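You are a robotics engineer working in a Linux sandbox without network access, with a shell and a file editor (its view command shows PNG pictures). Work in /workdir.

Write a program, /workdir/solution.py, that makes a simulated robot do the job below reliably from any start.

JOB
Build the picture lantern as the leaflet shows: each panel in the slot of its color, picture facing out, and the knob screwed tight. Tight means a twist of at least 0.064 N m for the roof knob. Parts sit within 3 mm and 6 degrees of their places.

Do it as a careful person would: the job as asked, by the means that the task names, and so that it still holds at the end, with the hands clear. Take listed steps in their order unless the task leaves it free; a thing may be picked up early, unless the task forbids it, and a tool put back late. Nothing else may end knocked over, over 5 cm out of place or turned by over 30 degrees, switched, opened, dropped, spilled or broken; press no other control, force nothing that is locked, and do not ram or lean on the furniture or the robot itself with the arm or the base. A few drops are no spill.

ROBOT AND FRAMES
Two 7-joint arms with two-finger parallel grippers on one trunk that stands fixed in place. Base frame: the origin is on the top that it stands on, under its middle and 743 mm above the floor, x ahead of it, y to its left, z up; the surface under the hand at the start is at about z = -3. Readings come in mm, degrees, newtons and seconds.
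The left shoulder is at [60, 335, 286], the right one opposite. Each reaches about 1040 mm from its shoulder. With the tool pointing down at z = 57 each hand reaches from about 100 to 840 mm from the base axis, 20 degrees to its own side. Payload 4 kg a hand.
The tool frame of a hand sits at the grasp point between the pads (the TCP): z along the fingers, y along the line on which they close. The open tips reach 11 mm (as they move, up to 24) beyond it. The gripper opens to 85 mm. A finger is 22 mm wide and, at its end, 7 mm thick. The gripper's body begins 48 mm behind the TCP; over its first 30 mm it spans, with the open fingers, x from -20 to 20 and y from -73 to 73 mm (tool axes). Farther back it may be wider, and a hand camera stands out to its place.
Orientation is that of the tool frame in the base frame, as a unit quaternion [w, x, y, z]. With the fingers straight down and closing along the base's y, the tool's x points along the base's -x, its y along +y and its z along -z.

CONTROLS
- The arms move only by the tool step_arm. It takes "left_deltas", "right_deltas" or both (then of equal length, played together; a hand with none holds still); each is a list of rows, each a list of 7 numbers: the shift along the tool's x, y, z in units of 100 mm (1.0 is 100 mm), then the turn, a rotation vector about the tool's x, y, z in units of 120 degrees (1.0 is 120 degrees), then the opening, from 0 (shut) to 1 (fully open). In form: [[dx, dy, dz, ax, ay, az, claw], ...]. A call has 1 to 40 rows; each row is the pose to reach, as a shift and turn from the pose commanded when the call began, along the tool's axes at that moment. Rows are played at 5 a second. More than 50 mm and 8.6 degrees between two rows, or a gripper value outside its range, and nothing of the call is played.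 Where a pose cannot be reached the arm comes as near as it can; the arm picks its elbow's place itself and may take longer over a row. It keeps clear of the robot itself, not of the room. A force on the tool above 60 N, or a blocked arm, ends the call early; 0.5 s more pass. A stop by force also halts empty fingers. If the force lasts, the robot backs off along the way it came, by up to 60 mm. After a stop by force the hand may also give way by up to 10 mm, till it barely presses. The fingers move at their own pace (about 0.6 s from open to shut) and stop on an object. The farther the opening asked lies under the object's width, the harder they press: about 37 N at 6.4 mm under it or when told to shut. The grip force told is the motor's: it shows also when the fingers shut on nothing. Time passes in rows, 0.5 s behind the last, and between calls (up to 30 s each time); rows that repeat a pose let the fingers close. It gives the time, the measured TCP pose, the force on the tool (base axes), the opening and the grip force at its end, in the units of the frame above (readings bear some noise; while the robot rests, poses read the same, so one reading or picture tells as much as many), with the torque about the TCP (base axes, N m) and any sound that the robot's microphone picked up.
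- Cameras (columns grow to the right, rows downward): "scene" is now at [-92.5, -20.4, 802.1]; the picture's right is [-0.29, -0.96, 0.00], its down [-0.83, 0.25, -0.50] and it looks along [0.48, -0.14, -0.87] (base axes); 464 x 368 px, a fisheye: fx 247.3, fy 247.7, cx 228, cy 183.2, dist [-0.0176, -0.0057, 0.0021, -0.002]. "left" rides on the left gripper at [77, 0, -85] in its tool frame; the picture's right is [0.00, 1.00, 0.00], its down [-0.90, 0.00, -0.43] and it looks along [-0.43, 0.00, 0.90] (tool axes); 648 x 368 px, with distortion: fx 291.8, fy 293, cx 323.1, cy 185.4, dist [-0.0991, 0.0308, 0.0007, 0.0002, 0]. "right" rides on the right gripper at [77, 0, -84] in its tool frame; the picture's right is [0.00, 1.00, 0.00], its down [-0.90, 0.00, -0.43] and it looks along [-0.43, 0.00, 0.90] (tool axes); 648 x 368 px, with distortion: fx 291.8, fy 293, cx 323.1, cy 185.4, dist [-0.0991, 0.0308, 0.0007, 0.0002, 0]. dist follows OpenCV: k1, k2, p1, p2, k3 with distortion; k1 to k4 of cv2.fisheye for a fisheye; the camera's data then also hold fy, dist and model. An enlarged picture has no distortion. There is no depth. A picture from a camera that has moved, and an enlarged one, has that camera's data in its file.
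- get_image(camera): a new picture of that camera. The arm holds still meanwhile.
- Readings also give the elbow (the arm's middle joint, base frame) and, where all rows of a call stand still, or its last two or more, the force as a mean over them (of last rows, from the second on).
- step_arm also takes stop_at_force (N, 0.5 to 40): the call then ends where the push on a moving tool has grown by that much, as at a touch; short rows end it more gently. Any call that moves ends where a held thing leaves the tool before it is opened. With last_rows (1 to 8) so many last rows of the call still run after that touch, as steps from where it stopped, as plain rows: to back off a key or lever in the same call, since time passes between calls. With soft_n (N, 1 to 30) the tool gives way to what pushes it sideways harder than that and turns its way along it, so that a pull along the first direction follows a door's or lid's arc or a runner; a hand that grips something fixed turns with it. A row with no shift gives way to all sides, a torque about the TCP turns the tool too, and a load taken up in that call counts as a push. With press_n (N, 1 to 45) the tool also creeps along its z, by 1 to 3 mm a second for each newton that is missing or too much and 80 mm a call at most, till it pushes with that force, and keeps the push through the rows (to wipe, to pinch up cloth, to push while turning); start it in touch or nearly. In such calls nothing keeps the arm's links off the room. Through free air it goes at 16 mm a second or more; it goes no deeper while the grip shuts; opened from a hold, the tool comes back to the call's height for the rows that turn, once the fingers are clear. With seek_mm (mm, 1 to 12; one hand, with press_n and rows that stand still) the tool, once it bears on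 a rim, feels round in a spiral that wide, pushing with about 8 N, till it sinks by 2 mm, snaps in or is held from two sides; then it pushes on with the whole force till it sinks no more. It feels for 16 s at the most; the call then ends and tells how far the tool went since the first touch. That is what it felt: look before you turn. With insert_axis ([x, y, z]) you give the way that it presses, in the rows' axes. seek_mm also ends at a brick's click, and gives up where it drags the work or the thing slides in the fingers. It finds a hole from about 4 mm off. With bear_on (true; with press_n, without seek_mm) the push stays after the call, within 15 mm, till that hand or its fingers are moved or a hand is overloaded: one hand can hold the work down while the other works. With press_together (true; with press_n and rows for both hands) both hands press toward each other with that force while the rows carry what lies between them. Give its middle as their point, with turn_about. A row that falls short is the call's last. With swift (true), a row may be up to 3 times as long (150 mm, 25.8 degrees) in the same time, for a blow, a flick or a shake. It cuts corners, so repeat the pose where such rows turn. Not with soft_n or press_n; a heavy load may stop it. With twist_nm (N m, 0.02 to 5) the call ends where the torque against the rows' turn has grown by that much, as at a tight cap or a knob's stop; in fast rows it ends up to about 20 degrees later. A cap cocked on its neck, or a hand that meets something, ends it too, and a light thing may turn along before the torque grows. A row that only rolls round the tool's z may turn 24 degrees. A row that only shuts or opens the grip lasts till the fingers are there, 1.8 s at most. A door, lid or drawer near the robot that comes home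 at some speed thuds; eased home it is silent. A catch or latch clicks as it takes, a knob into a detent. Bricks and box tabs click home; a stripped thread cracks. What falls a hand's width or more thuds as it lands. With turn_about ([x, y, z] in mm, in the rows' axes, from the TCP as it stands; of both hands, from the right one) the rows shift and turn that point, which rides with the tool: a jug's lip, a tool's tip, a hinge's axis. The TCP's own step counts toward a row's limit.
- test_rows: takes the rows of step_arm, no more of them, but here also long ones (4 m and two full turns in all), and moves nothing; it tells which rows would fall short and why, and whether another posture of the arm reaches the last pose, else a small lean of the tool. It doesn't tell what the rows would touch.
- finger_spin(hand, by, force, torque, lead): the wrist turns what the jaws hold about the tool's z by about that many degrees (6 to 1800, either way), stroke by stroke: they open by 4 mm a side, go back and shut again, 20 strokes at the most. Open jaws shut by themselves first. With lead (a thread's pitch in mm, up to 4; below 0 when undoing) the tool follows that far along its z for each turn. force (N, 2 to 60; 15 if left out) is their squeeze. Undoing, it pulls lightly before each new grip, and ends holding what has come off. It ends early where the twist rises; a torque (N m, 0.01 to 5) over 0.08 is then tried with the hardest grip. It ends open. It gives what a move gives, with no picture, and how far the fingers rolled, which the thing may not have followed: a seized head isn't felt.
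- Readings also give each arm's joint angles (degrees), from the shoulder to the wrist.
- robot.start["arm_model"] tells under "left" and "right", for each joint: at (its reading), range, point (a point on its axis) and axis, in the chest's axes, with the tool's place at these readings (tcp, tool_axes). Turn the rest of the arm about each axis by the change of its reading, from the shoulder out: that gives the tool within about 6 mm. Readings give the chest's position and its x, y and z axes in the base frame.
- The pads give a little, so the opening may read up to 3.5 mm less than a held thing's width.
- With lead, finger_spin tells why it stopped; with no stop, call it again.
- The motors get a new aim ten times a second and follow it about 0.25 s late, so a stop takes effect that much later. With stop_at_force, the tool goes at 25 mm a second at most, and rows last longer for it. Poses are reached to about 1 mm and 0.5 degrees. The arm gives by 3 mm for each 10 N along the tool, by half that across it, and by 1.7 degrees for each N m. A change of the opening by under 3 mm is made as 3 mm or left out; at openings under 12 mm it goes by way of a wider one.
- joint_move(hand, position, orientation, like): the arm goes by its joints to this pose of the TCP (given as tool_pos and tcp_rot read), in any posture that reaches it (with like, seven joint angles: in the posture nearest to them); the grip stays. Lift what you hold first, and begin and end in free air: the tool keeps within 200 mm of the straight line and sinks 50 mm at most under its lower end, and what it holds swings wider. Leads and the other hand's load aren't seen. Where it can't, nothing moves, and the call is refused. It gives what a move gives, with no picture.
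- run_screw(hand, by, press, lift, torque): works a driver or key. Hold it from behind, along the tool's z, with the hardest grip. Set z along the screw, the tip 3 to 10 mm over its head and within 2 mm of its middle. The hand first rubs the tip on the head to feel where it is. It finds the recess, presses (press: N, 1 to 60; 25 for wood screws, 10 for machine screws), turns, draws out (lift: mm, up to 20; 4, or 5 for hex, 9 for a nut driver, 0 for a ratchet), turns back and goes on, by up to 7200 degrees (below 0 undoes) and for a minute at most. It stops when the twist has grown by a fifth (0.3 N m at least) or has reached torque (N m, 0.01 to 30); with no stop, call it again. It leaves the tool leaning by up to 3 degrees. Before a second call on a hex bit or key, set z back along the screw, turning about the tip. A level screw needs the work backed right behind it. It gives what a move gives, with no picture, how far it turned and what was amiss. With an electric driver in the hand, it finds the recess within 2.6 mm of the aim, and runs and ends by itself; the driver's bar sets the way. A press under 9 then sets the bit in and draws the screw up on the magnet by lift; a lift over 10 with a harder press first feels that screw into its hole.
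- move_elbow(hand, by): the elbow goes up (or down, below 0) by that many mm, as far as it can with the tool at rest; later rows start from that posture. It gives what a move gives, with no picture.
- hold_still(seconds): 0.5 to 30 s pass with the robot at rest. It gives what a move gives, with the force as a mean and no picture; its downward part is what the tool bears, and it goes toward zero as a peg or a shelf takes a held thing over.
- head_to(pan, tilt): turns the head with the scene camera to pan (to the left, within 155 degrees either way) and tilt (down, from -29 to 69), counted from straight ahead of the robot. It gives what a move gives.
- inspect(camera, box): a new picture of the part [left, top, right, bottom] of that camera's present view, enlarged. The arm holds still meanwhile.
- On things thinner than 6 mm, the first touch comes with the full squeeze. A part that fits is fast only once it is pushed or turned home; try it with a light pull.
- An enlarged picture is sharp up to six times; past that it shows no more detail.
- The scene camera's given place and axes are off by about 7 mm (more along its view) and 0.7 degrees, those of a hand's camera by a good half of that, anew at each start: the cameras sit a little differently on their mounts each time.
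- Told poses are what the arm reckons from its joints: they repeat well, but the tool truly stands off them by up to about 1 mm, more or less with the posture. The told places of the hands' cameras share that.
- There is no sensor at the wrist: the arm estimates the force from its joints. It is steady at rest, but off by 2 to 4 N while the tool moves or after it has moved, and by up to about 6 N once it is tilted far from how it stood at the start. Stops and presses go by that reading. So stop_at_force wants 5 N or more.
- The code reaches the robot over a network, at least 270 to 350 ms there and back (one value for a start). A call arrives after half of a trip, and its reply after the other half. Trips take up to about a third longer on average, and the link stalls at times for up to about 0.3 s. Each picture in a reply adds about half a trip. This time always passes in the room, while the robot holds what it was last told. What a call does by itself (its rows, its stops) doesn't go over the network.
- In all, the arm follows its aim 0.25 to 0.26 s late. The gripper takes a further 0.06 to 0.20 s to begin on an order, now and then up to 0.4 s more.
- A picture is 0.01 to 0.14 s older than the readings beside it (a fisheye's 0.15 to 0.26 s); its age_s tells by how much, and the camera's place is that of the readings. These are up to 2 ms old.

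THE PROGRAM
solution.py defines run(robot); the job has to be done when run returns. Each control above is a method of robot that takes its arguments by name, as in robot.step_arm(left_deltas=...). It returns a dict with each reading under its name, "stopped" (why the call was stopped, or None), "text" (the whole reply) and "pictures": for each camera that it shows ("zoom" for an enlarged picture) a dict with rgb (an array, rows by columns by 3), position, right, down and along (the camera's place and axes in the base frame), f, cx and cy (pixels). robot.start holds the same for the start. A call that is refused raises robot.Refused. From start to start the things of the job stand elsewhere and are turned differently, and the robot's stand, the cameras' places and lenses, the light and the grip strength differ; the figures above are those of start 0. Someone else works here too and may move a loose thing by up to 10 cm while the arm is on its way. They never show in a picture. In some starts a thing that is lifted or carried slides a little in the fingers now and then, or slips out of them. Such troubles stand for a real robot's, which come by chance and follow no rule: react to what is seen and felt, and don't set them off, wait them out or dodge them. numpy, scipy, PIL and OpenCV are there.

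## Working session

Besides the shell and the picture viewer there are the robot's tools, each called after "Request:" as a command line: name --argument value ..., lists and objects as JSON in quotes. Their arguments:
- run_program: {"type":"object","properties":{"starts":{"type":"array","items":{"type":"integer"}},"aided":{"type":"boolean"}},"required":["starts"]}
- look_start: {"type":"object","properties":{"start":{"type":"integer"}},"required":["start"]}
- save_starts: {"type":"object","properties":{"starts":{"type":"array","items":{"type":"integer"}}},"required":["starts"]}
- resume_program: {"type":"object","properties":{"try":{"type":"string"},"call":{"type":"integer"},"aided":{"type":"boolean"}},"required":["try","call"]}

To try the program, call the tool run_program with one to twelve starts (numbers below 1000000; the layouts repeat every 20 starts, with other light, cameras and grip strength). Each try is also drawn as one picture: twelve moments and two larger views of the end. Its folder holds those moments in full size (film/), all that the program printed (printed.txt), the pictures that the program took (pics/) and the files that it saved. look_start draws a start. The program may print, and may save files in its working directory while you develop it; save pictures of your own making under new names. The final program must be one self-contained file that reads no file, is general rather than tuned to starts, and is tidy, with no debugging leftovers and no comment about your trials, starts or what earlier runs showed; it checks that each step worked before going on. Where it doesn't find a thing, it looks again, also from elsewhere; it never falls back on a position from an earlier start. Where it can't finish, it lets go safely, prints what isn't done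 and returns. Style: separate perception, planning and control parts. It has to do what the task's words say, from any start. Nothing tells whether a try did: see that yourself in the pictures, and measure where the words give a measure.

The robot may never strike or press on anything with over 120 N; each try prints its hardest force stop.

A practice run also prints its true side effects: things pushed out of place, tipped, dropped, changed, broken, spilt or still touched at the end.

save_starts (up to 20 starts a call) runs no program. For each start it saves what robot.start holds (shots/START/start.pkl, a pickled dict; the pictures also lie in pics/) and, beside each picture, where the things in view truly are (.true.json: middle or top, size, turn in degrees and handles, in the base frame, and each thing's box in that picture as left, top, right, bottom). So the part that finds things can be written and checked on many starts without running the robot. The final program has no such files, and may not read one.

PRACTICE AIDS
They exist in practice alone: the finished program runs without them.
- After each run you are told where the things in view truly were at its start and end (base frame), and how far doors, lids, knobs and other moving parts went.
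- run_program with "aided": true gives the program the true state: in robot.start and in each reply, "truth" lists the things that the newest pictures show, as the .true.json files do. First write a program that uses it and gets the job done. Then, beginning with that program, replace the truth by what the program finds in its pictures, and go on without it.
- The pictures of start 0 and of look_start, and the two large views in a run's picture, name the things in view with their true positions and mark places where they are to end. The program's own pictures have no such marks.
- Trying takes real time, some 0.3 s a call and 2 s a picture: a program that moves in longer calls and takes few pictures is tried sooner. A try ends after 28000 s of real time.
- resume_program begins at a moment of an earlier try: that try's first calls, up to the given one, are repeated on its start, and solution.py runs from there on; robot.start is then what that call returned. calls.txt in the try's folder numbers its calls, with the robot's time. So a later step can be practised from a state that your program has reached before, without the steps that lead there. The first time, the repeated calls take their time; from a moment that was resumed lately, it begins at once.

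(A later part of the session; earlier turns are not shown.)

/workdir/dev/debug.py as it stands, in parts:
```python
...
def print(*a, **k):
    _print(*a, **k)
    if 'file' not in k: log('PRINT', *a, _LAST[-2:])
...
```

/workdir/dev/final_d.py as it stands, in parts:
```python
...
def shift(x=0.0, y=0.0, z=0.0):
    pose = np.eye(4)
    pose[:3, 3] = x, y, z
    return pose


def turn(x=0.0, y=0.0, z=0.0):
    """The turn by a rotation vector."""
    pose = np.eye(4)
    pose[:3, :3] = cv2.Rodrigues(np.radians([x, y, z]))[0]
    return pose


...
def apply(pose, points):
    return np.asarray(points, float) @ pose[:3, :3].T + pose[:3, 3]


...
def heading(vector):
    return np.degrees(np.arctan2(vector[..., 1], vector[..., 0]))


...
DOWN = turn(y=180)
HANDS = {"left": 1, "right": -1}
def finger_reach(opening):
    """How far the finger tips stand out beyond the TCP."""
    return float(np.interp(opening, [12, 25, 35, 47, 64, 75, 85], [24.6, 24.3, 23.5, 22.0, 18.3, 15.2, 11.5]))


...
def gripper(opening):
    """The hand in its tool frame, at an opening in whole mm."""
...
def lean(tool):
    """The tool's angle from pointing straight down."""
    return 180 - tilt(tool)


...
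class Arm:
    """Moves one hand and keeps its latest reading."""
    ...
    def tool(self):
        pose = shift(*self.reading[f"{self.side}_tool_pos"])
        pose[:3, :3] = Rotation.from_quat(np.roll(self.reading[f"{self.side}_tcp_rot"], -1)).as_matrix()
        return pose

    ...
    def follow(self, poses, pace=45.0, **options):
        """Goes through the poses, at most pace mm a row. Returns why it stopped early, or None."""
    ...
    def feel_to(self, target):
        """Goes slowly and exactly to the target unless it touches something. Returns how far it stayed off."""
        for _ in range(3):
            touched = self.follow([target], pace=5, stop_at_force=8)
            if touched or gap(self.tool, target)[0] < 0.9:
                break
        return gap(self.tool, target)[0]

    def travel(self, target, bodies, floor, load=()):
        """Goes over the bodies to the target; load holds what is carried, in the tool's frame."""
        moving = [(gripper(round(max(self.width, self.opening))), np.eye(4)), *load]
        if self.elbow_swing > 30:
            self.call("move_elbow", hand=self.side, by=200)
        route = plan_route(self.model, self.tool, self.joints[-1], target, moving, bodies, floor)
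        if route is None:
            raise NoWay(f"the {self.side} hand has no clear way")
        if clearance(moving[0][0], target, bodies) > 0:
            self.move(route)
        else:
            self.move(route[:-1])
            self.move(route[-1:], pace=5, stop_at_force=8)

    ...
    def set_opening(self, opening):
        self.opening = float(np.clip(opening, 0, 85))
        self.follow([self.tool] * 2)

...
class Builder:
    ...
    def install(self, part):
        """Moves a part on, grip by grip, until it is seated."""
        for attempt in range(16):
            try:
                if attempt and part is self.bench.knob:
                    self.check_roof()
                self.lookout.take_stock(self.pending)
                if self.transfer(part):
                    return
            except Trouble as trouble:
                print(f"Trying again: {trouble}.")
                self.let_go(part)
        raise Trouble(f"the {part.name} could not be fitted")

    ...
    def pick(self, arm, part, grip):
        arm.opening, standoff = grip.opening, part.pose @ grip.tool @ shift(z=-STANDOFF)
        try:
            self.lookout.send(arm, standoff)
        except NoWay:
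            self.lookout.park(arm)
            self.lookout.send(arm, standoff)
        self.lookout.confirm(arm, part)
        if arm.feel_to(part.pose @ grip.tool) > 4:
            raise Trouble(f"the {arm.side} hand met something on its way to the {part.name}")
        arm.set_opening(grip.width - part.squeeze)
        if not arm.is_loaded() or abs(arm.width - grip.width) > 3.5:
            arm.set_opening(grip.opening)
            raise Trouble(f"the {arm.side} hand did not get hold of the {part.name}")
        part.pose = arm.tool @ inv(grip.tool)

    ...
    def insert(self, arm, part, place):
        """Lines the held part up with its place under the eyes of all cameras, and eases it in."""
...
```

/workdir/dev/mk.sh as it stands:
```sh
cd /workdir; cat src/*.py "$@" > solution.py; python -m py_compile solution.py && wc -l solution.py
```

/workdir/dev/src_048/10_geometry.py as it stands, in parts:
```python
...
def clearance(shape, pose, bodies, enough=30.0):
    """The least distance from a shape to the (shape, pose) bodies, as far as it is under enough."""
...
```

View /workdir/dev/v.png

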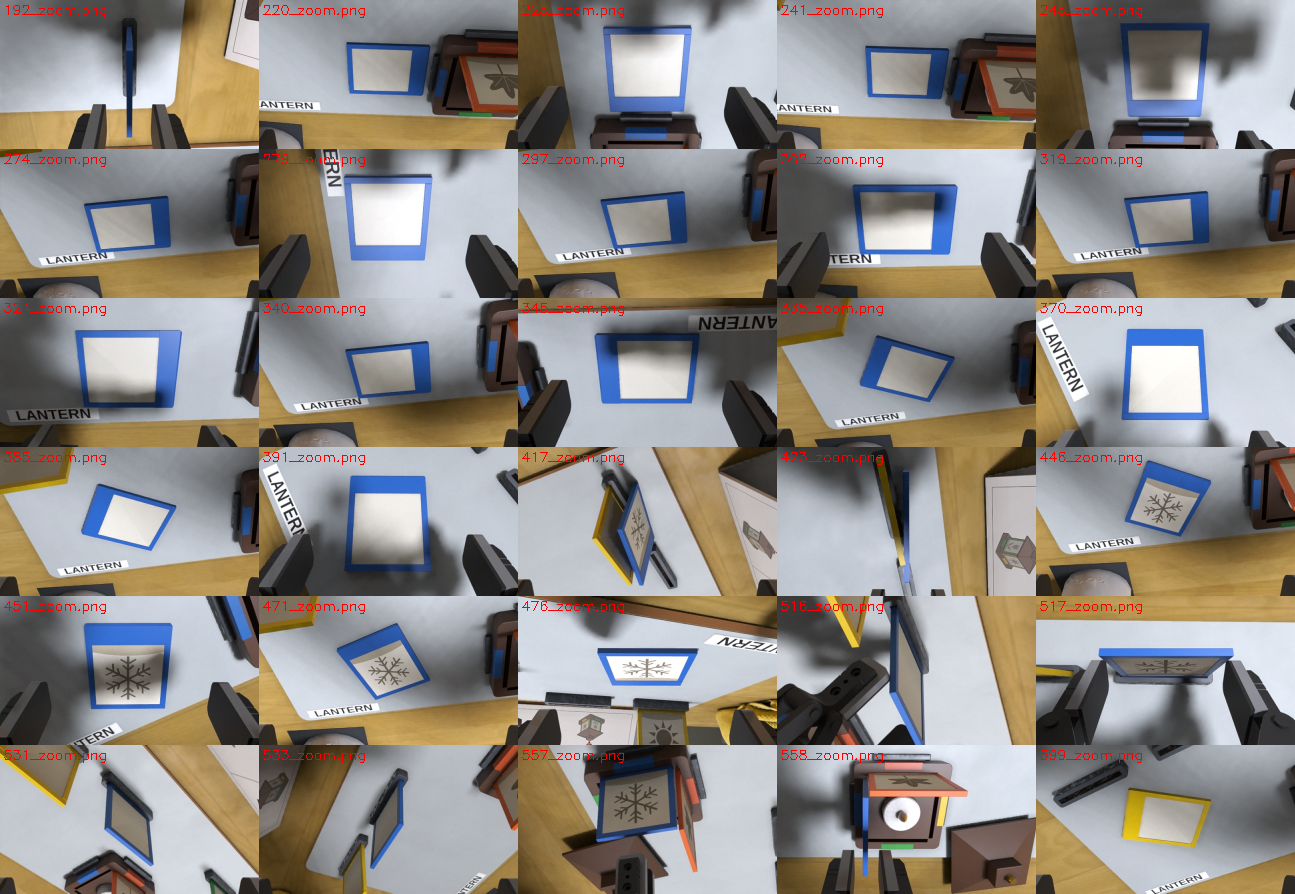

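```bash
cd /workdir && sed -n 10,140p src/65_grasp.py; sed -n 168,259p src/65_grasp.py
```

```text
# Offsets that are tried in turn while a part sticks on a rim.
AIMS = [(0, 0), (1, 0), (-1, 0), (0, 1), (0, -1), (1.8, 0), (-1.8, 0), (0, 2.2), (0, -2.2)]


@dataclass
class Grip:
    tool: np.ndarray  # the tool's pose in the part's frame
    width: float
    opening: float  # on the way there
    cost: float


@dataclass
class Transfer:
    side: str
    grip: Grip
    place: Place
    cost: float


def pinches(frame, pitch, width, cost):
    """Grips that close along the frame's y with its origin 4 mm inside the finger tips, opened wide or narrow."""
    tool = frame @ turn(y=pitch) @ DOWN @ shift(z=4 - finger_reach(width))
    openings = {min(width + 8, 85): 0.4, min(width + 22, 85): 0.0}
    return [Grip(tool, width, opening, cost + extra) for opening, extra in openings.items()]


def panel_grips():
    """By the faces, deep or at the rim, and by opposite edges."""
    for spin, pitch in itertools.product(SIDES[1::2], range(-90, 91, 15)):
        yield from pinches(shift(z=44) @ spin @ turn(y=pitch) @ shift(z=6), 0, 4, abs(pitch) / 30)
    for spin, rim, pitch in itertools.product(SIDES[1::2], range(0, 360, 45), range(-45, 46, 15)):
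        point = np.round(turn(y=rim)[:3, 2]) * [22, 0, 29]
        yield from pinches(shift(z=40) @ spin @ shift(*point), rim + pitch, 4, 2.5)
    for quarter, spin, face, pitch in itertools.product(range(4), SIDES[::2], (1, -1), range(0, 91, 15)):
        sine, cosine = turn(y=pitch)[[0, 2], 2]
        for depth, along in itertools.product((1.2, 5, 9), (22, 4, -14)):
            frame = shift(z=40) @ turn(x=90 * quarter) @ spin @ shift(face * (11 * cosine + 4 * sine - depth), 0, along)
            yield from pinches(frame, face * pitch, (66, 80)[quarter % 2], 3 + quarter % 2 - depth / 9 - along / 100)


def roof_grips():
    """By the chimney, and from below by the plug."""
    for spin, pitch in itertools.product(SIDES, range(-90, 91, 15)):
        yield from pinches(spin @ shift(6 * (pitch / 90) ** 3, 0, 35 + abs(pitch) / 12), pitch, 25.4, abs(pitch) / 40)
    for spin, pitch in itertools.product(SIDES, range(-45, 46, 15)):
        sine, cosine = turn(y=abs(pitch))[[0, 2], 2]
        yield from pinches(spin @ shift(z=8.7 - 4 * cosine - 11 * sine), 180 + pitch, 67, 3 + abs(pitch) / 30)


def round_grips(low, high, width):
    """Across the diameter, at heights from low to high."""
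    for spin, pitch in itertools.product(range(0, 360, 15), range(-120, 121, 15)):
        z = np.interp(abs(pitch), [0, 20, 50, 90], [low, high, high, low])
        yield from pinches(shift(z=z) @ turn(z=spin), pitch, width, abs(pitch) / 60)


def knob_grips():
    """Across the diameter, and from end to end."""
    yield from round_grips(6, 9.5, KNOB_WIDTH)
    for spin, pitch in itertools.product(SIDES[1::2], range(-45, 46, 15)):
        yield from pinches(shift(z=11.85) @ turn(y=90) @ spin, pitch, 23.7, 4)


def grips_of(part):
    """All the ways to hold a part; those of a round part are counted from its highest side."""
    if part.folds:
        return list(panel_grips() if part.shape is PANEL else roof_grips())
    grips = round_grips(11, 14, 36) if part.shape is LIGHT else knob_grips()
    return [replace(grip, tool=turn(z=heading(part.pose[2, :3])) @ grip.tool) for grip in grips]


def free_spots(part, bench, count=4):
    """Places on the board, in the base's frame, that have the most room round them."""
    spots = np.array(list(itertools.product((-20, 10, 40), (-200, -160, -120, 120, 160, 200), [0.0])))
    points = apply(bench.board, spots + 8 * UP)
    room = np.min([shape.distance(apply(inv(pose), points)) for shape, pose in bench.standing(part)], axis=0)
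    chosen = []
    for spot in spots[np.argsort(-room)]:
        if all(norm(spot - other) > 65 for other in chosen):
            chosen.append(spot)
    return [bench.board_turn @ shift(*spot) for spot in chosen[:count]]


def rests_of(part, bench, attitude, cost):
    """(cost, place) where the part can be let go on the bare board, in this attitude and facing any way."""
    pose = placed(attitude, np.zeros(3)) @ shift(*-part.shape.middle)
    pose = shift(z=2 - apply(pose, part.shape.corners)[:, 2].min()) @ pose
    places = [Place(bench.base, spot @ turn(z=spin) @ pose)
              for spot in free_spots(part, bench) for spin in range(0, 360, 30)]
    return [(cost, place) for place in places if clearance(part.shape, place.pose, bench.standing(part)) > 15]


def stages_of(part, bench):
    """Lists of (cost, place), each one grip farther from the goal: seated, upright, lying, and just freed."""
    def tilted(degrees, cost):
        return rests_of(part, bench, turn(y=-degrees) @ turn(z=-heading(part.pose[2, :3])), cost)

    yield [(0.0, part.seat.turned(spin)) for spin in range(0, 360, {0: 15, 4: 90}.get(part.folds, 360))]
    if bench.on_stud(part):
        return
    if part.shape is PANEL:
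        racks = [rack for rack in bench.racks() if clearance(PANEL, rack.pose, bench.standing(part, rack)) > 5]
        slots = [(6.0, Place(rack, np.eye(4), 10)) for rack in racks] + [(6.5, replace(part.seat, final=False))]
        yield [(cost, slot.turned(spin)) for cost, slot in slots for spin in (0, 180)]
        yield rests_of(part, bench, turn(y=-90 * np.sign(part.pose[2, 0])), 2)
    else:
        yield tilted(0, 6) + tilted(12, 6.4) + tilted(32 if part.shape is ROOF else 24, 8)
        yield tilted(135 if part.shape is ROOF else 90, 2)
    yield tilted(tilt(part.pose), 25)


def lifted(pose):
    """A part's pose once it is free of what it stood in or on."""
    return shift(*26 * (pose[:3, 2] if tilt(pose) < 10 else UP)) @ pose


def fallen(part, bench):
    """A dropped part's pose when it first strikes something."""
    pose, bodies = part.pose, bench.obstacles(part)
    while pose[2, 3] > bench.board[2, 3] and (room := clearance(part.shape, pose, bodies)) > 1:
        pose = shift(z=-room) @ pose
    return pose


def hovering(part, place):
    """The part's pose over a place; it touches nothing there even if it has slid in the fingers."""
    outside = 10 * (part.shape is PANEL and place.final)
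    return shift(z=place.depth + max(part.slide + 4, 22)) @ place.pose @ shift(outside)



class TransferPlanner:
    """Chooses the hand, grip and place that bring a part to its seat, or else to where it can be gripped better."""

    def __init__(self, part, bench, models, grips, failures=()):
        """failures: (hand, tool pose) of picks that came to nothing; grips near them are shunned."""
        self.part, self.bench, self.models, self.grips, self.failures = part, bench, models, grips, failures
        self.holds = np.array([grip.tool for grip in grips])
        self.standing, self.obstacles = bench.standing(part), bench.obstacles(part)

    def plan(self, first_stage=0):
        """The best transfer from where the part is, or None."""
        plans, nearer = [], None
        for stage, places in enumerate(stages_of(self.part, self.bench)):
            if any(plan.cost < 8 * stage for plan in plans):
                break
            if stage >= first_stage and (plan := self.best(self.part.pose, places, nearer if stage == 2 else None)):
                plans.append(plan)
            nearer = places
        return min(plans, key=lambda plan: plan.cost, default=None)

    def best(self, pose, places, onward=None):
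        """The best transfer from a pose to one of the places, and from there on to one of the onward places."""
        def pick_cost(grip):
            return self.crowding(pose, self.grips[grip], self.grips[grip].opening, 1 / 6)

        def place_cost(grip, place):
            return self.crowding(places[place][1].pose, self.grips[grip], min(self.grips[grip].width + 10, 85), 1)

        def route_cost(side, grip, place):
            return self.route_cost(self.models[sides[side]], pose, self.grips[grip], places[place][1])

        def onward_cost(place):
            plan = self.best(places[place][1].pose, onward)
            return plan.cost - bounds[place] if plan else np.inf

        pose, sides = shift(z=-clearance(self.part.shape, pose, self.bench.ground, 0)) @ pose, list(self.models)
        costs = self.reach_costs(pose, places)
        extras = [((1,), pick_cost), ((1, 2), place_cost), ((0, 1, 2), route_cost)]
        if onward is not None:
            bounds = [self.reach_costs(place.pose, onward).min(initial=np.inf) for _, place in places]
            costs += bounds
            extras.insert(2, ((2,), onward_cost))
        index = cheapest(costs, extras)
        return index and Transfer(sides[index[0]], self.grips[index[1]], places[index[2]][1], costs[index])

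    def reach_costs(self, pose, places):
        """For each hand, grip and place, the cost of the transfer as far as it is quick to work out."""
        def reach_cost(model, tools):
            slant = lean(tools)
            cost = model.strain(tools) + model.strain(tools @ shift(z=-STANDOFF)) + (slant / 50) ** 4 + slant / 100
            return np.where((slant < MOST_LEAN) & np.isfinite(model.strain(shift(z=90) @ tools)), cost, np.inf)

        costs = np.full((len(self.models), len(self.grips), len(places)), np.inf)
        usable = lean(pose @ self.holds) < MOST_LEAN
        if any(place.final for _, place in places):
            # The knob is screwed about the tool's axis, and a panel's edges must stay free.
            usable &= lean(self.holds) < (1 if self.part.shape is KNOB else 50)
            usable &= [grip.width < 60 for grip in self.grips]
        holds, goals = self.holds[usable], np.reshape([place.pose for _, place in places], (-1, 4, 4))
        for row, (side, model) in zip(costs, self.models.items()):
            picks = np.array([grip.cost for grip in self.grips])[usable] + reach_cost(model, pose @ holds)
            for hand, tool in self.failures:
                unlike = norm((pose @ holds - tool) / [0.6, 0.6, 0.6, 15], axis=(1, 2))
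                picks += (1.5 if hand == side else 0.7) * np.exp(-unlike)
            row[usable] = picks[:, None] + reach_cost(model, goals @ holds[:, None]) + [cost for cost, _ in places]
        return costs + norm(goals[:, :3, 3] - pose[:3, 3], axis=1) / 300

    def crowding(self, pose, grip, opening, dread):
        """A cost that grows as the hand, in this grip and on its way to it, comes near other things or the verge."""
        hand, tool = gripper(round(opening)), pose @ grip.tool
        deepest = tool @ shift(z=finger_reach(grip.width) - finger_reach(opening))
        room = clearance(hand, deepest, self.obstacles, 1)
        if room < -0.5:
            return np.inf
        standoff = tool @ shift(z=-STANDOFF)
        way = [deepest, tool @ shift(z=-STANDOFF / 2), standoff, shift(z=50) @ standoff, shift(z=100) @ standoff]
        beside = min(clearance(hand, step, self.standing, 15) for step in way)
        if beside < -0.5:
            return np.inf
        trespass = 6 - min(clearance(hand, step, self.bench.verge, 6) for step in (tool, standoff))
        return 1 - room + (1 - beside / 15) ** 2 + dread * trespass + (trespass / 10) ** 2

    def route_cost(self, model, pose, grip, place):
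        """Infinite unless there is a way to the grip and on to the place."""
        bodies, level = self.obstacles + self.bench.verge, self.bench.board[2, 3]
        moving = [(gripper(round(grip.opening)), np.eye(4)), (self.part.shape, inv(grip.tool))]
        legs = ((model.parked, pose @ grip.tool @ shift(z=-STANDOFF), moving[:1], level + HEADROOM),
                (lifted(pose) @ grip.tool, hovering(self.part, place) @ grip.tool, moving, level))
        routes = (plan_route(model, start, model.posture(start)[-1], end, load, bodies, floor)
                  for start, end, load, floor in legs)
        return 0.0 if all(routes) else np.inf
```

```bash
cd /workdir && sed -n '190,198p;209,219p;262,269p' runs/051_start106/calls.txt | tr '\n' ';'; cat > dev/probe.py <<'E'

np.set_printoptions(precision=2, suppress=True, linewidth=200, legacy='1.25')
def run(robot):
    start = dict(robot.start)
    for side in HANDS:
        start.setdefault('pictures', {})[side] = robot.get_image(camera=side)['pictures'][side]
    arm = Arm.__new__(Arm); arm.robot, arm.side, arm.reading = robot, 'right', robot.start
    arm.opening = min(arm.width, 85)
    def show(tag): print(tag, arm.tool[:3, 3], 'lean', round(lean(arm.tool), 1), 'y-tilt', round(np.degrees(arm.tool[2, 1]), 1), 'w', arm.width, arm.reading['right_force'], arm.reading['right_grip_force'],
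                         'lowest', apply(arm.tool, gripper(round(arm.width)).corners)[:, 2].min().round(2))
    print([t for t in robot.get_image(camera='right').get('truth', []) if 'snow' in t['name'] or 'board' in t['name']])
    show('at grip'); home = arm.tool
    arm.set_opening(72); show('narrow')
    print(arm.follow([shift(z=-9) @ home], pace=1, stop_at_force=6)); show('touch')
    arm.follow([arm.tool]); show('rest')
    arm.follow([shift(z=1.5) @ arm.tool]); show('up')
    arm.set_opening(59); show('shut')
    arm.follow([shift(z=30) @ arm.tool], pace=9); show('lifted')
E
sh dev/mk.sh dev/probe.py
```

```text
190 373.6 s step_arm;191 373.9 s inspect;192 377.1 s step_arm;193 378.7 s step_arm;194 380.3 s step_arm;195 382.1 s step_arm;196 388.7 s step_arm;197 389.7 s step_arm;198 390.0 s inspect;209 420.4 s step_arm;210 420.7 s inspect;211 423.9 s step_arm;212 424.9 s step_arm;213 425.9 s step_arm;214 427.5 s step_arm;215 428.9 s step_arm;216 430.7 s step_arm;217 436.9 s step_arm;218 437.9 s step_arm;219 438.2 s inspect;262 535.5 s step_arm;263 535.8 s inspect;264 539.0 s step_arm;265 540.5 s step_arm;266 541.7 s step_arm;267 543.5 s step_arm;268 550.5 s step_arm;269 550.8 s inspect;1830 solution.py
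```

Request:
resume_program --try "051_start106" --call 192 --aided true

```text
start 106: the program ran to its end; ended at 388 s after 9 calls; force stops 0; side effects: none; picture: runs/052_start106/film.png
truly, at the start (base frame, mm): tulip panel middle [363.0, -3.0, 48.0], turned -85.0 degrees; sun panel middle [334.0, 311.0, 48.0], turned -85.0 degrees; leaf panel middle [344.0, 207.0, 48.0], turned -85.0 degrees; snowflake panel middle [372.0, -107.0, 48.0], turned -85.0 degrees; battery tea light middle [229.0, 282.0, 26.0], turned -51.0 degrees; lantern roof middle [181.0, -28.0, 34.0], turned -165.0 degrees; roof knob middle [196.0, -141.0, 20.0], turned 17.0 degrees; lantern leaflet middle [549.0, 116.0, 132.0], turned -85.0 degrees; yellow t-shirt middle [374.0, 543.0, 33.0], its own corners (two of the hem, then the upper outer ends) [[387.0, 478.0, 1.0], [378.0, 526.0, 1.0], [471.0, 585.0, 1.0], [307.0, 482.0, 1.0]], the middle of its top edge [380.0, 622.0, 1.0], 19% lying open; lantern board middle [286.0, 96.0, 10.0], turned -85.0 degrees; lantern base middle [236.0, 91.0, 17.0], turned -85.0 degrees; folded yellow t-shirt middle [471.0, -331.0, 39.0], turned -84.0 degrees; folded yellow t-shirt middle [482.0, -337.0, 18.0], turned -86.0 degrees; shirts board middle [470.0, -334.0, 4.0], turned -85.0 degrees
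truly, at the end (base frame, mm): tulip panel middle [362.0, -3.0, 48.0], turned -85.0 degrees; sun panel middle [334.0, 311.0, 48.0], turned -85.0 degrees; leaf panel middle [271.0, 95.0, 52.0], turned 95.0 degrees; snowflake panel middle [227.0, 189.0, 10.0], turned -174.0 degrees; battery tea light middle [235.0, 92.0, 39.0], turned -68.0 degrees; lantern roof middle [181.0, -28.0, 34.0], turned -165.0 degrees; roof knob middle [196.0, -141.0, 20.0], turned 17.0 degrees; lantern base middle [235.0, 92.0, 17.0], turned -85.0 degrees; lantern board middle [285.0, 96.0, 10.0], turned -85.0 degrees; yellow t-shirt middle [374.0, 543.0, 33.0], its own corners (two of the hem, then the upper outer ends) [[387.0, 478.0, 1.0], [378.0, 526.0, 1.0], [471.0, 585.0, 1.0], [307.0, 482.0, 1.0]], the middle of its top edge [380.0, 622.0, 1.0], 19% lying open; lantern leaflet middle [549.0, 116.0, 132.0], turned -85.0 degrees
[{'name': 'snowflake panel', 'centre': [227.0, 189.0, 10.0], 'size': [66.0, 4.0, 80.0], 'yaw': -174.0, 'tilt': 90, 'foot_top_z': [8.0, 12.0]}, {'name': 'lantern board', 'centre': [285.0, 96.0, 10.0], 'size': [540.0, 240.0, 20.0], 'yaw': -85.0, 'tilt': 0, 'foot_top_z': [0.0, 20.0]}]
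at grip [225.1 210.9  27.4] lean 1.0 y-tilt -0.1 w 85.1 [-1.5, 0.1, -0.3] 0.1 lowest 15.61
narrow [225.  211.   27.6] lean 1.1 y-tilt -0.1 w 72.0 [-1.5, 0.1, -0.2] 0.0 lowest 11.26
stopped in row 9 (right hand): the force on the tool changed by as much as was asked; the commanded pose now lies on the row's line, as far along as the tool got
touch [225.2 211.   23.4] lean 1.0 y-tilt 0.0 w 72.0 [-1.1, 0.2, 1.1] 0.0 lowest 7.13
rest [225.4 211.3  23.4] lean 1.1 y-tilt -0.1 w 72.0 [-0.6, 0.6, 0.9] 0.0 lowest 7.06
up [225.2 211.6  24.1] lean 1.1 y-tilt -0.1 w 72.0 [-1.0, 0.7, 0.2] 0.2 lowest 7.76
shut [225.1 211.8  25.2] lean 1.1 y-tilt -0.0 w 65.9 [-1.3, 0.8, 2.6] 21.4 lowest 7.25
lifted [224.8 211.4  55. ] lean 1.1 y-tilt 0.1 w 59.2 [-0.9, 0.4, 0.0] 0.1 lowest 35.36
```

```bash
cd /workdir && cat > dev/probe.py <<'E'

np.set_printoptions(precision=1, suppress=True, linewidth=200, legacy='1.25')
def run(robot):
    arm = Arm.__new__(Arm); arm.robot, arm.side, arm.reading = robot, 'right', robot.start
    arm.opening = 85
    def low(): return apply(arm.tool, gripper(round(arm.width)).corners)[:, 2].min().round(1)
    def truth(): return next((t for t in robot.get_image(camera='right').get('truth', []) if 'snow' in t['name']), None)
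    home = arm.tool; spin = heading(-home[:3, 0])
    for pitch, along, squeeze, rise in ((0, 22, 7, 2), (0, 4, 7, 2), (0, 22, 4, 2), (0, 4, 3, 2), (15, 22, 7, 2), (30, 22, 7, 2), (30, 22, 4, 2), (0, 22, 7, 1), (0, 22, 10, 2)):
        arm.opening = 85; arm.follow([shift(z=60) @ home], pace=20)
        t = truth()
        if t is None or abs(t['tilt'] - 90) > 5: print('lost', t); return
        yaw = t['yaw'] + 90; yaw += 180 * round((spin - yaw) / 180)
        frame = shift(*t['centre']) @ turn(z=yaw)
        sgn = np.sign(frame[1, 0])
        tool = frame @ shift(sgn * along, 0, 2 + 11 * np.sin(np.radians(pitch))) @ turn(y=sgn * pitch) @ DOWN @ shift(z=-finger_reach(72))
        arm.follow([shift(z=25) @ tool], pace=20); arm.feel_to(tool); arm.set_opening(72)
        arm.follow([shift(z=-9) @ tool], pace=1, stop_at_force=6); a = low(); touch = arm.tool
        arm.follow([shift(z=rise) @ touch] * 2); b = low()
        arm.set_opening(66 - squeeze)
        out = f"pitch {pitch} along {along} sq {squeeze} touch {a} up {b} shut {low()} w {arm.width} F {arm.reading['right_grip_force']} Fz {arm.reading['right_force'][2]} |"
        at = arm.tool
        for z in (2, 6, 20):
            arm.follow([shift(z=z) @ at], pace=5); out += f" {arm.width}/{arm.reading['right_grip_force']}"
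        t = truth(); print(out, t and (t['centre'], t['tilt']))
        arm.follow([shift(z=1) @ at], pace=5, stop_at_force=6); arm.set_opening(85)
E
sh dev/mk.sh dev/probe.py
```

```text
1838 solution.py
```

Request:
resume_program --try "051_start106" --call 192 --aided true

```text
start 106: the program ran to its end; ended at 560 s after 133 calls; force stops 0; side effects: none; picture: runs/053_start106/film.png
truly, at the start (base frame, mm): tulip panel middle [363.0, -3.0, 48.0], turned -85.0 degrees; sun panel middle [334.0, 311.0, 48.0], turned -85.0 degrees; leaf panel middle [344.0, 207.0, 48.0], turned -85.0 degrees; snowflake panel middle [372.0, -107.0, 48.0], turned -85.0 degrees; battery tea light middle [229.0, 282.0, 26.0], turned -51.0 degrees; lantern roof middle [181.0, -28.0, 34.0], turned -165.0 degrees; roof knob middle [196.0, -141.0, 20.0], turned 17.0 degrees; lantern leaflet middle [549.0, 116.0, 132.0], turned -85.0 degrees; yellow t-shirt middle [374.0, 543.0, 33.0], its own corners (two of the hem, then the upper outer ends) [[387.0, 478.0, 1.0], [378.0, 526.0, 1.0], [471.0, 585.0, 1.0], [307.0, 482.0, 1.0]], the middle of its top edge [380.0, 622.0, 1.0], 19% lying open; lantern board middle [286.0, 96.0, 10.0], turned -85.0 degrees; lantern base middle [236.0, 91.0, 17.0], turned -85.0 degrees; folded yellow t-shirt middle [471.0, -331.0, 39.0], turned -84.0 degrees; folded yellow t-shirt middle [482.0, -337.0, 18.0], turned -86.0 degrees; shirts board middle [470.0, -334.0, 4.0], turned -85.0 degrees
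truly, at the end (base frame, mm): tulip panel middle [362.0, -3.0, 48.0], turned -85.0 degrees; sun panel middle [334.0, 311.0, 48.0], turned -85.0 degrees; leaf panel middle [271.0, 95.0, 52.0], turned 95.0 degrees; snowflake panel middle [229.0, 191.0, 10.0], turned -175.0 degrees; battery tea light middle [235.0, 92.0, 39.0], turned -68.0 degrees; lantern roof middle [181.0, -28.0, 34.0], turned -165.0 degrees; roof knob middle [196.0, -141.0, 20.0], turned 17.0 degrees; lantern base middle [235.0, 92.0, 17.0], turned -85.0 degrees; lantern board middle [285.0, 96.0, 10.0], turned -85.0 degrees; yellow t-shirt middle [374.0, 543.0, 33.0], its own corners (two of the hem, then the upper outer ends) [[387.0, 478.0, 1.0], [378.0, 526.0, 1.0], [471.0, 585.0, 1.0], [307.0, 482.0, 1.0]], the middle of its top edge [380.0, 622.0, 1.0], 19% lying open; lantern leaflet middle [549.0, 116.0, 132.0], turned -85.0 degrees
pitch 0 along 22 sq 7 touch 7.1 up 9.3 shut 7.6 w 65.9 F 21.3 Fz -0.4 | 65.9/21.4 65.9/21.6 65.9/21.0 ([227.0, 189.0, 29.0], 90)
pitch 0 along 4 sq 7 touch 7.2 up 9.1 shut 7.3 w 65.9 F 21.6 Fz 0.6 | 65.9/22.0 65.9/21.4 65.9/21.0 ([227.0, 189.0, 30.0], 90)
pitch 0 along 22 sq 4 touch 7.0 up 9.5 shut 7.6 w 65.9 F 17.0 Fz 0.1 | 65.9/16.4 65.9/17.4 65.9/16.9 ([228.0, 189.0, 28.0], 87)
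pitch 0 along 4 sq 3 touch 6.8 up 9.2 shut 7.4 w 65.9 F 16.4 Fz 1.8 | 65.9/17.0 65.9/17.2 65.9/17.6 ([228.0, 190.0, 30.0], 90)
pitch 15 along 22 sq 7 touch 7.1 up 9.4 shut 7.7 w 65.9 F 21.1 Fz -0.4 | 65.9/20.7 65.9/21.4 65.9/21.0 ([229.0, 190.0, 30.0], 90)
pitch 30 along 22 sq 7 touch 7.0 up 9.3 shut 7.8 w 65.9 F 21.3 Fz 1.1 | 65.9/21.4 65.9/21.6 65.9/21.7 ([229.0, 189.0, 30.0], 90)
pitch 30 along 22 sq 4 touch 7.0 up 9.4 shut 7.8 w 65.9 F 17.5 Fz 0.7 | 65.9/17.0 65.9/17.2 65.9/17.6 ([229.0, 190.0, 30.0], 90)
pitch 0 along 22 sq 7 touch 6.9 up 7.9 shut 7.4 w 65.9 F 21.3 Fz 3.4 | 65.9/21.4 65.9/21.6 56.0/0.0 ([229.0, 190.0, 10.0], 90)
pitch 0 along 22 sq 10 touch 7.3 up 9.3 shut 7.7 w 65.9 F 32.7 Fz 1.3 | 65.9/32.6 65.9/32.3 65.9/32.8 ([229.0, 190.0, 30.0], 90)
```

```bash
cd /workdir && cp -r src dev/src_051 && python - <<'E'
import sys
sys.path.insert(0,'dev'); from ed import *
sub('70', '''    def travel(self, target''', '''    def feel_for_ground(self, width):
        """Sets the hand so low that its tips just clear the ground once they have closed to the width."""
        self.set_opening(width + 6)
        goal = self.tool
        if self.follow([shift(z=-7) @ goal], pace=1, stop_at_force=6):
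            sinking = (finger_reach(self.width) - finger_reach(width)) * goal[2, 2]
            goal = shift(z=sinking + 0.4) @ self.tool
        self.follow([goal] * 2)

    def travel(self, target''')
sub('80', '''        arm.set_opening(grip.width - part.squeeze)
''', '''        if grip.is_wide and clearance(gripper(round(grip.width)), arm.tool, self.bench.ground) < 4:
            arm.feel_for_ground(grip.width)
        arm.set_opening(grip.width - part.squeeze)
''')
sub('80', "for attempt in range(16):", "for attempt in range(24):")
sub('65', '''    opening: float  # on the way there
    cost: float
''', '''    opening: float  # on the way there
    cost: float

    @property
    def is_wide(self):
        """Whether it holds a panel by its edges, or the roof by its plug."""
        return self.width > 60
''')
sub('65', "[grip.width < 60 for grip in self.grips]", "[not grip.is_wide for grip in self.grips]")
E
grep -n "^def clearance" -A14 src/10_geometry.py
cat > dev/probe.py <<'E'

np.set_printoptions(precision=1, suppress=True, linewidth=200, legacy='1.25')
def run(robot):
    arm = Arm.__new__(Arm); arm.robot, arm.side, arm.reading = robot, 'right', robot.start
    arm.opening = 85
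    def low(): return apply(arm.tool, gripper(round(arm.width)).corners)[:, 2].min().round(1)
    def truth(): return next((t for t in robot.get_image(camera='right').get('truth', []) if 'snow' in t['name']), None)
    home = arm.tool; spin = heading(-home[:3, 0]); first = True
    for width, pitch, along, err in ((66, 0, 22, 0), (66, 45, 22, 1.5), (66, 45, 4, -1), (66, 30, -14, 2), (80, 0, 22, 0), (80, 15, 4, 2), (80, 30, 22, 1), (80, 30, 4, -1)):
        arm.opening = 85; arm.follow([shift(z=60) @ arm.tool], pace=20); arm.follow([shift(z=90) @ home], pace=20)
        t = truth()
        if t is None or abs(t['tilt'] - 90) > 5: print('lost', t); return
        yaw = t['yaw'] + 90; yaw += 180 * round((spin - yaw) / 180)
        frame = shift(*t['centre']) @ turn(z=yaw + 90 * (width == 80))
        sgn = np.sign(frame[1, 0]) if width == 66 else -np.sign(frame[0, 0])
        s, c = np.sin(np.radians(pitch)), np.cos(np.radians(pitch))
        tool = frame @ shift(sgn * along, 0, 11 * s + 4 * c - 1.2 + err) @ turn(y=sgn * pitch) @ DOWN @ shift(z=4 - finger_reach(width))
        arm.follow([shift(z=80) @ tool, tool @ shift(z=-30)], pace=20); arm.feel_to(tool); arm.feel_for_ground(width)
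        arm.set_opening(width - 7)
        out = f"w {width} pitch {pitch} along {along} err {err} shut {low()} w {arm.width} F {arm.reading['right_grip_force']} Fz {arm.reading['right_force'][2]} |"
        at = arm.tool
        for z in (6, 26):
            arm.follow([shift(z=z) @ at], pace=9); out += f" {arm.width}/{arm.reading['right_grip_force']}"
        t = truth(); print(out, t and (t['centre'], t['tilt']))
        if first: at = shift(y=50) @ at; home = shift(y=50) @ home; arm.follow([shift(z=26) @ at], pace=9); first = False
        arm.follow([shift(z=1) @ at], pace=5, stop_at_force=6); arm.set_opening(85)
E
sh dev/mk.sh dev/probe.py
```

```text
227:def clearance(shape, pose, bodies, enough=30.0):
228-    """The least distance from a shape to the (shape, pose) bodies, as far as it is under enough."""
229-    least = enough
230-    for other, place in bodies:
231-        relative = inv(place) @ pose
232-        if other.distance(apply(relative, [shape.middle]))[0] < shape.radius + least:
233-            least = min(least, other.distance(apply(relative, shape.probes)).min(),
234-                        shape.distance(apply(inv(relative), other.probes)).min())
235-    return least
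1854 solution.py
```

Request:
resume_program --try "051_start106" --call 192 --aided true

```text
start 106: the program ran to its end; ended at 550 s after 121 calls; force stops 0; side effects: none; picture: runs/054_start106/film.png
truly, at the start (base frame, mm): tulip panel middle [363.0, -3.0, 48.0], turned -85.0 degrees; sun panel middle [334.0, 311.0, 48.0], turned -85.0 degrees; leaf panel middle [344.0, 207.0, 48.0], turned -85.0 degrees; snowflake panel middle [372.0, -107.0, 48.0], turned -85.0 degrees; battery tea light middle [229.0, 282.0, 26.0], turned -51.0 degrees; lantern roof middle [181.0, -28.0, 34.0], turned -165.0 degrees; roof knob middle [196.0, -141.0, 20.0], turned 17.0 degrees; lantern leaflet middle [549.0, 116.0, 132.0], turned -85.0 degrees; yellow t-shirt middle [374.0, 543.0, 33.0], its own corners (two of the hem, then the upper outer ends) [[387.0, 478.0, 1.0], [378.0, 526.0, 1.0], [471.0, 585.0, 1.0], [307.0, 482.0, 1.0]], the middle of its top edge [380.0, 622.0, 1.0], 19% lying open; lantern board middle [286.0, 96.0, 10.0], turned -85.0 degrees; lantern base middle [236.0, 91.0, 17.0], turned -85.0 degrees; folded yellow t-shirt middle [471.0, -331.0, 39.0], turned -84.0 degrees; folded yellow t-shirt middle [482.0, -337.0, 18.0], turned -86.0 degrees; shirts board middle [470.0, -334.0, 4.0], turned -85.0 degrees
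truly, at the end (base frame, mm): tulip panel middle [362.0, -3.0, 48.0], turned -85.0 degrees; sun panel middle [334.0, 311.0, 48.0], turned -85.0 degrees; leaf panel middle [271.0, 95.0, 52.0], turned 95.0 degrees; snowflake panel middle [228.0, 235.0, 10.0], turned -174.0 degrees; battery tea light middle [235.0, 92.0, 39.0], turned -68.0 degrees; lantern roof middle [181.0, -28.0, 34.0], turned -165.0 degrees; roof knob middle [196.0, -141.0, 20.0], turned 17.0 degrees; lantern base middle [235.0, 92.0, 17.0], turned -85.0 degrees; lantern board middle [285.0, 96.0, 10.0], turned -85.0 degrees; yellow t-shirt middle [374.0, 543.0, 33.0], its own corners (two of the hem, then the upper outer ends) [[387.0, 478.0, 1.0], [378.0, 526.0, 1.0], [471.0, 585.0, 1.0], [307.0, 482.0, 1.0]], the middle of its top edge [380.0, 622.0, 1.0], 19% lying open; lantern leaflet middle [549.0, 116.0, 132.0], turned -85.0 degrees
w 66 pitch 0 along 22 err 0 shut 7.6 w 65.9 F 21.3 Fz -1.5 | 65.9/21.5 65.9/21.3 ([227.0, 189.0, 36.0], 90)
w 66 pitch 45 along 22 err 1.5 shut 91.6 w 59.2 F 0.1 Fz -0.6 | 59.2/0.1 59.2/0.1 ([227.0, 239.0, 10.0], 90)
w 66 pitch 45 along 4 err -1 shut 85.4 w 59.2 F 0.1 Fz -0.3 | 59.2/0.1 59.2/0.2 ([227.0, 239.0, 10.0], 90)
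w 66 pitch 30 along -14 err 2 shut 8.6 w 65.9 F 21.1 Fz 0.8 | 65.9/21.1 65.9/21.3 ([227.0, 240.0, 35.0], 90)
w 80 pitch 0 along 22 err 0 shut 7.7 w 80.0 F 21.5 Fz 2.8 | 80.0/21.3 80.0/21.3 ([228.0, 239.0, 36.0], 90)
w 80 pitch 15 along 4 err 2 shut 11.0 w 72.0 F 1.2 Fz 3.1 | 71.7/0.0 74.2/0.0 ([228.0, 235.0, 10.0], 90)
w 80 pitch 30 along 22 err 1 shut 90.4 w 73.3 F 0.0 Fz -1.9 | 73.3/0.1 73.3/0.0 ([228.0, 235.0, 10.0], 90)
w 80 pitch 30 along 4 err -1 shut 84.3 w 73.3 F 0.1 Fz 0.6 | 73.3/0.0 73.3/0.1 ([228.0, 235.0, 10.0], 90)
```

```bash
cd /workdir && sed -i 's/sgn = np.sign(frame\[1, 0\]) if width == 66 else -np.sign(frame\[0, 0\])/sgn = (np.sign(frame[1, 0]) if width == 66 else -np.sign(frame[0, 0])) * (1 if first else -1)/; s/((66, 0, 22, 0), .*)):/((66, 0, 22, 0), (66, 30, -14, 1.5), (66, 30, 4, -1), (80, 15, 4, 0), (80, 30, 22, 1), (80, 45, 4, -1), (80, 45, 22, 1)):/; s/shift(y=50)/shift(y=80)/g' dev/probe.py && sh dev/mk.sh dev/probe.py
```

```text
1854 solution.py
```

Request:
resume_program --try "051_start106" --call 192 --aided true

```text
start 106: the program ran to its end; ended at 551 s after 103 calls; force stops 0; side effects: none; picture: runs/055_start106/film.png
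truly, at the start (base frame, mm): tulip panel middle [363.0, -3.0, 48.0], turned -85.0 degrees; sun panel middle [334.0, 311.0, 48.0], turned -85.0 degrees; leaf panel middle [344.0, 207.0, 48.0], turned -85.0 degrees; snowflake panel middle [372.0, -107.0, 48.0], turned -85.0 degrees; battery tea light middle [229.0, 282.0, 26.0], turned -51.0 degrees; lantern roof middle [181.0, -28.0, 34.0], turned -165.0 degrees; roof knob middle [196.0, -141.0, 20.0], turned 17.0 degrees; lantern leaflet middle [549.0, 116.0, 132.0], turned -85.0 degrees; yellow t-shirt middle [374.0, 543.0, 33.0], its own corners (two of the hem, then the upper outer ends) [[387.0, 478.0, 1.0], [378.0, 526.0, 1.0], [471.0, 585.0, 1.0], [307.0, 482.0, 1.0]], the middle of its top edge [380.0, 622.0, 1.0], 19% lying open; lantern board middle [286.0, 96.0, 10.0], turned -85.0 degrees; lantern base middle [236.0, 91.0, 17.0], turned -85.0 degrees; folded yellow t-shirt middle [471.0, -331.0, 39.0], turned -84.0 degrees; folded yellow t-shirt middle [482.0, -337.0, 18.0], turned -86.0 degrees; shirts board middle [470.0, -334.0, 4.0], turned -85.0 degrees
truly, at the end (base frame, mm): tulip panel middle [359.0, 1.0, 48.0], turned -83.0 degrees; sun panel middle [314.0, 312.0, 48.0], turned -83.0 degrees; leaf panel middle [258.0, 94.0, 52.0], turned 97.0 degrees; snowflake panel middle [214.0, 263.0, 10.0], turned -171.0 degrees; battery tea light middle [223.0, 90.0, 39.0], turned -66.0 degrees; lantern roof middle [174.0, -30.0, 34.0], turned -164.0 degrees; roof knob middle [192.0, -144.0, 20.0], turned 18.0 degrees; lantern board middle [273.0, 96.0, 10.0], turned -83.0 degrees; lantern base middle [223.0, 90.0, 17.0], turned -83.0 degrees; yellow t-shirt middle [374.0, 543.0, 33.0], its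 own corners (two of the hem, then the upper outer ends) [[387.0, 478.0, 1.0], [378.0, 526.0, 1.0], [471.0, 585.0, 1.0], [307.0, 482.0, 1.0]], the middle of its top edge [380.0, 622.0, 1.0], 19% lying open; lantern leaflet middle [549.0, 116.0, 132.0], turned -85.0 degrees
w 66 pitch 0 along 22 err 0 shut 7.3 w 65.9 F 21.2 Fz 4.0 | 65.9/21.3 65.9/21.7 ([226.0, 189.0, 36.0], 90)
w 66 pitch 30 along -14 err 1.5 shut 8.8 w 65.9 F 21.6 Fz -0.5 | 65.9/21.1 65.9/21.8 ([227.0, 270.0, 36.0], 90)
w 66 pitch 30 along 4 err -1 shut 7.7 w 65.9 F 20.7 Fz 0.1 | 65.9/21.4 56.0/0.1 ([227.0, 264.0, 10.0], 90)
w 80 pitch 15 along 4 err 0 shut 7.6 w 80.0 F 21.3 Fz 3.0 | 80.0/21.0 70.1/0.0 ([231.0, 265.0, 10.0], 90)
w 80 pitch 30 along 22 err 1 shut 14.0 w 73.3 F 0.0 Fz 0.7 | 73.3/0.2 73.3/0.1 ([231.0, 265.0, 10.0], 90)
w 80 pitch 45 along 4 err -1 shut 30.5 w 73.3 F 0.0 Fz 1.4 | 73.3/0.1 73.3/0.1 ([214.0, 263.0, 10.0], 90)
w 80 pitch 45 along 22 err 1 shut 27.7 w 73.3 F 0.1 Fz 1.6 | 73.3/0.1 73.3/0.1 ([214.0, 263.0, 10.0], 90)
```

```bash
cd /workdir && sh dev/mk.sh dev/debug.py
```

```text
1909 solution.py
```

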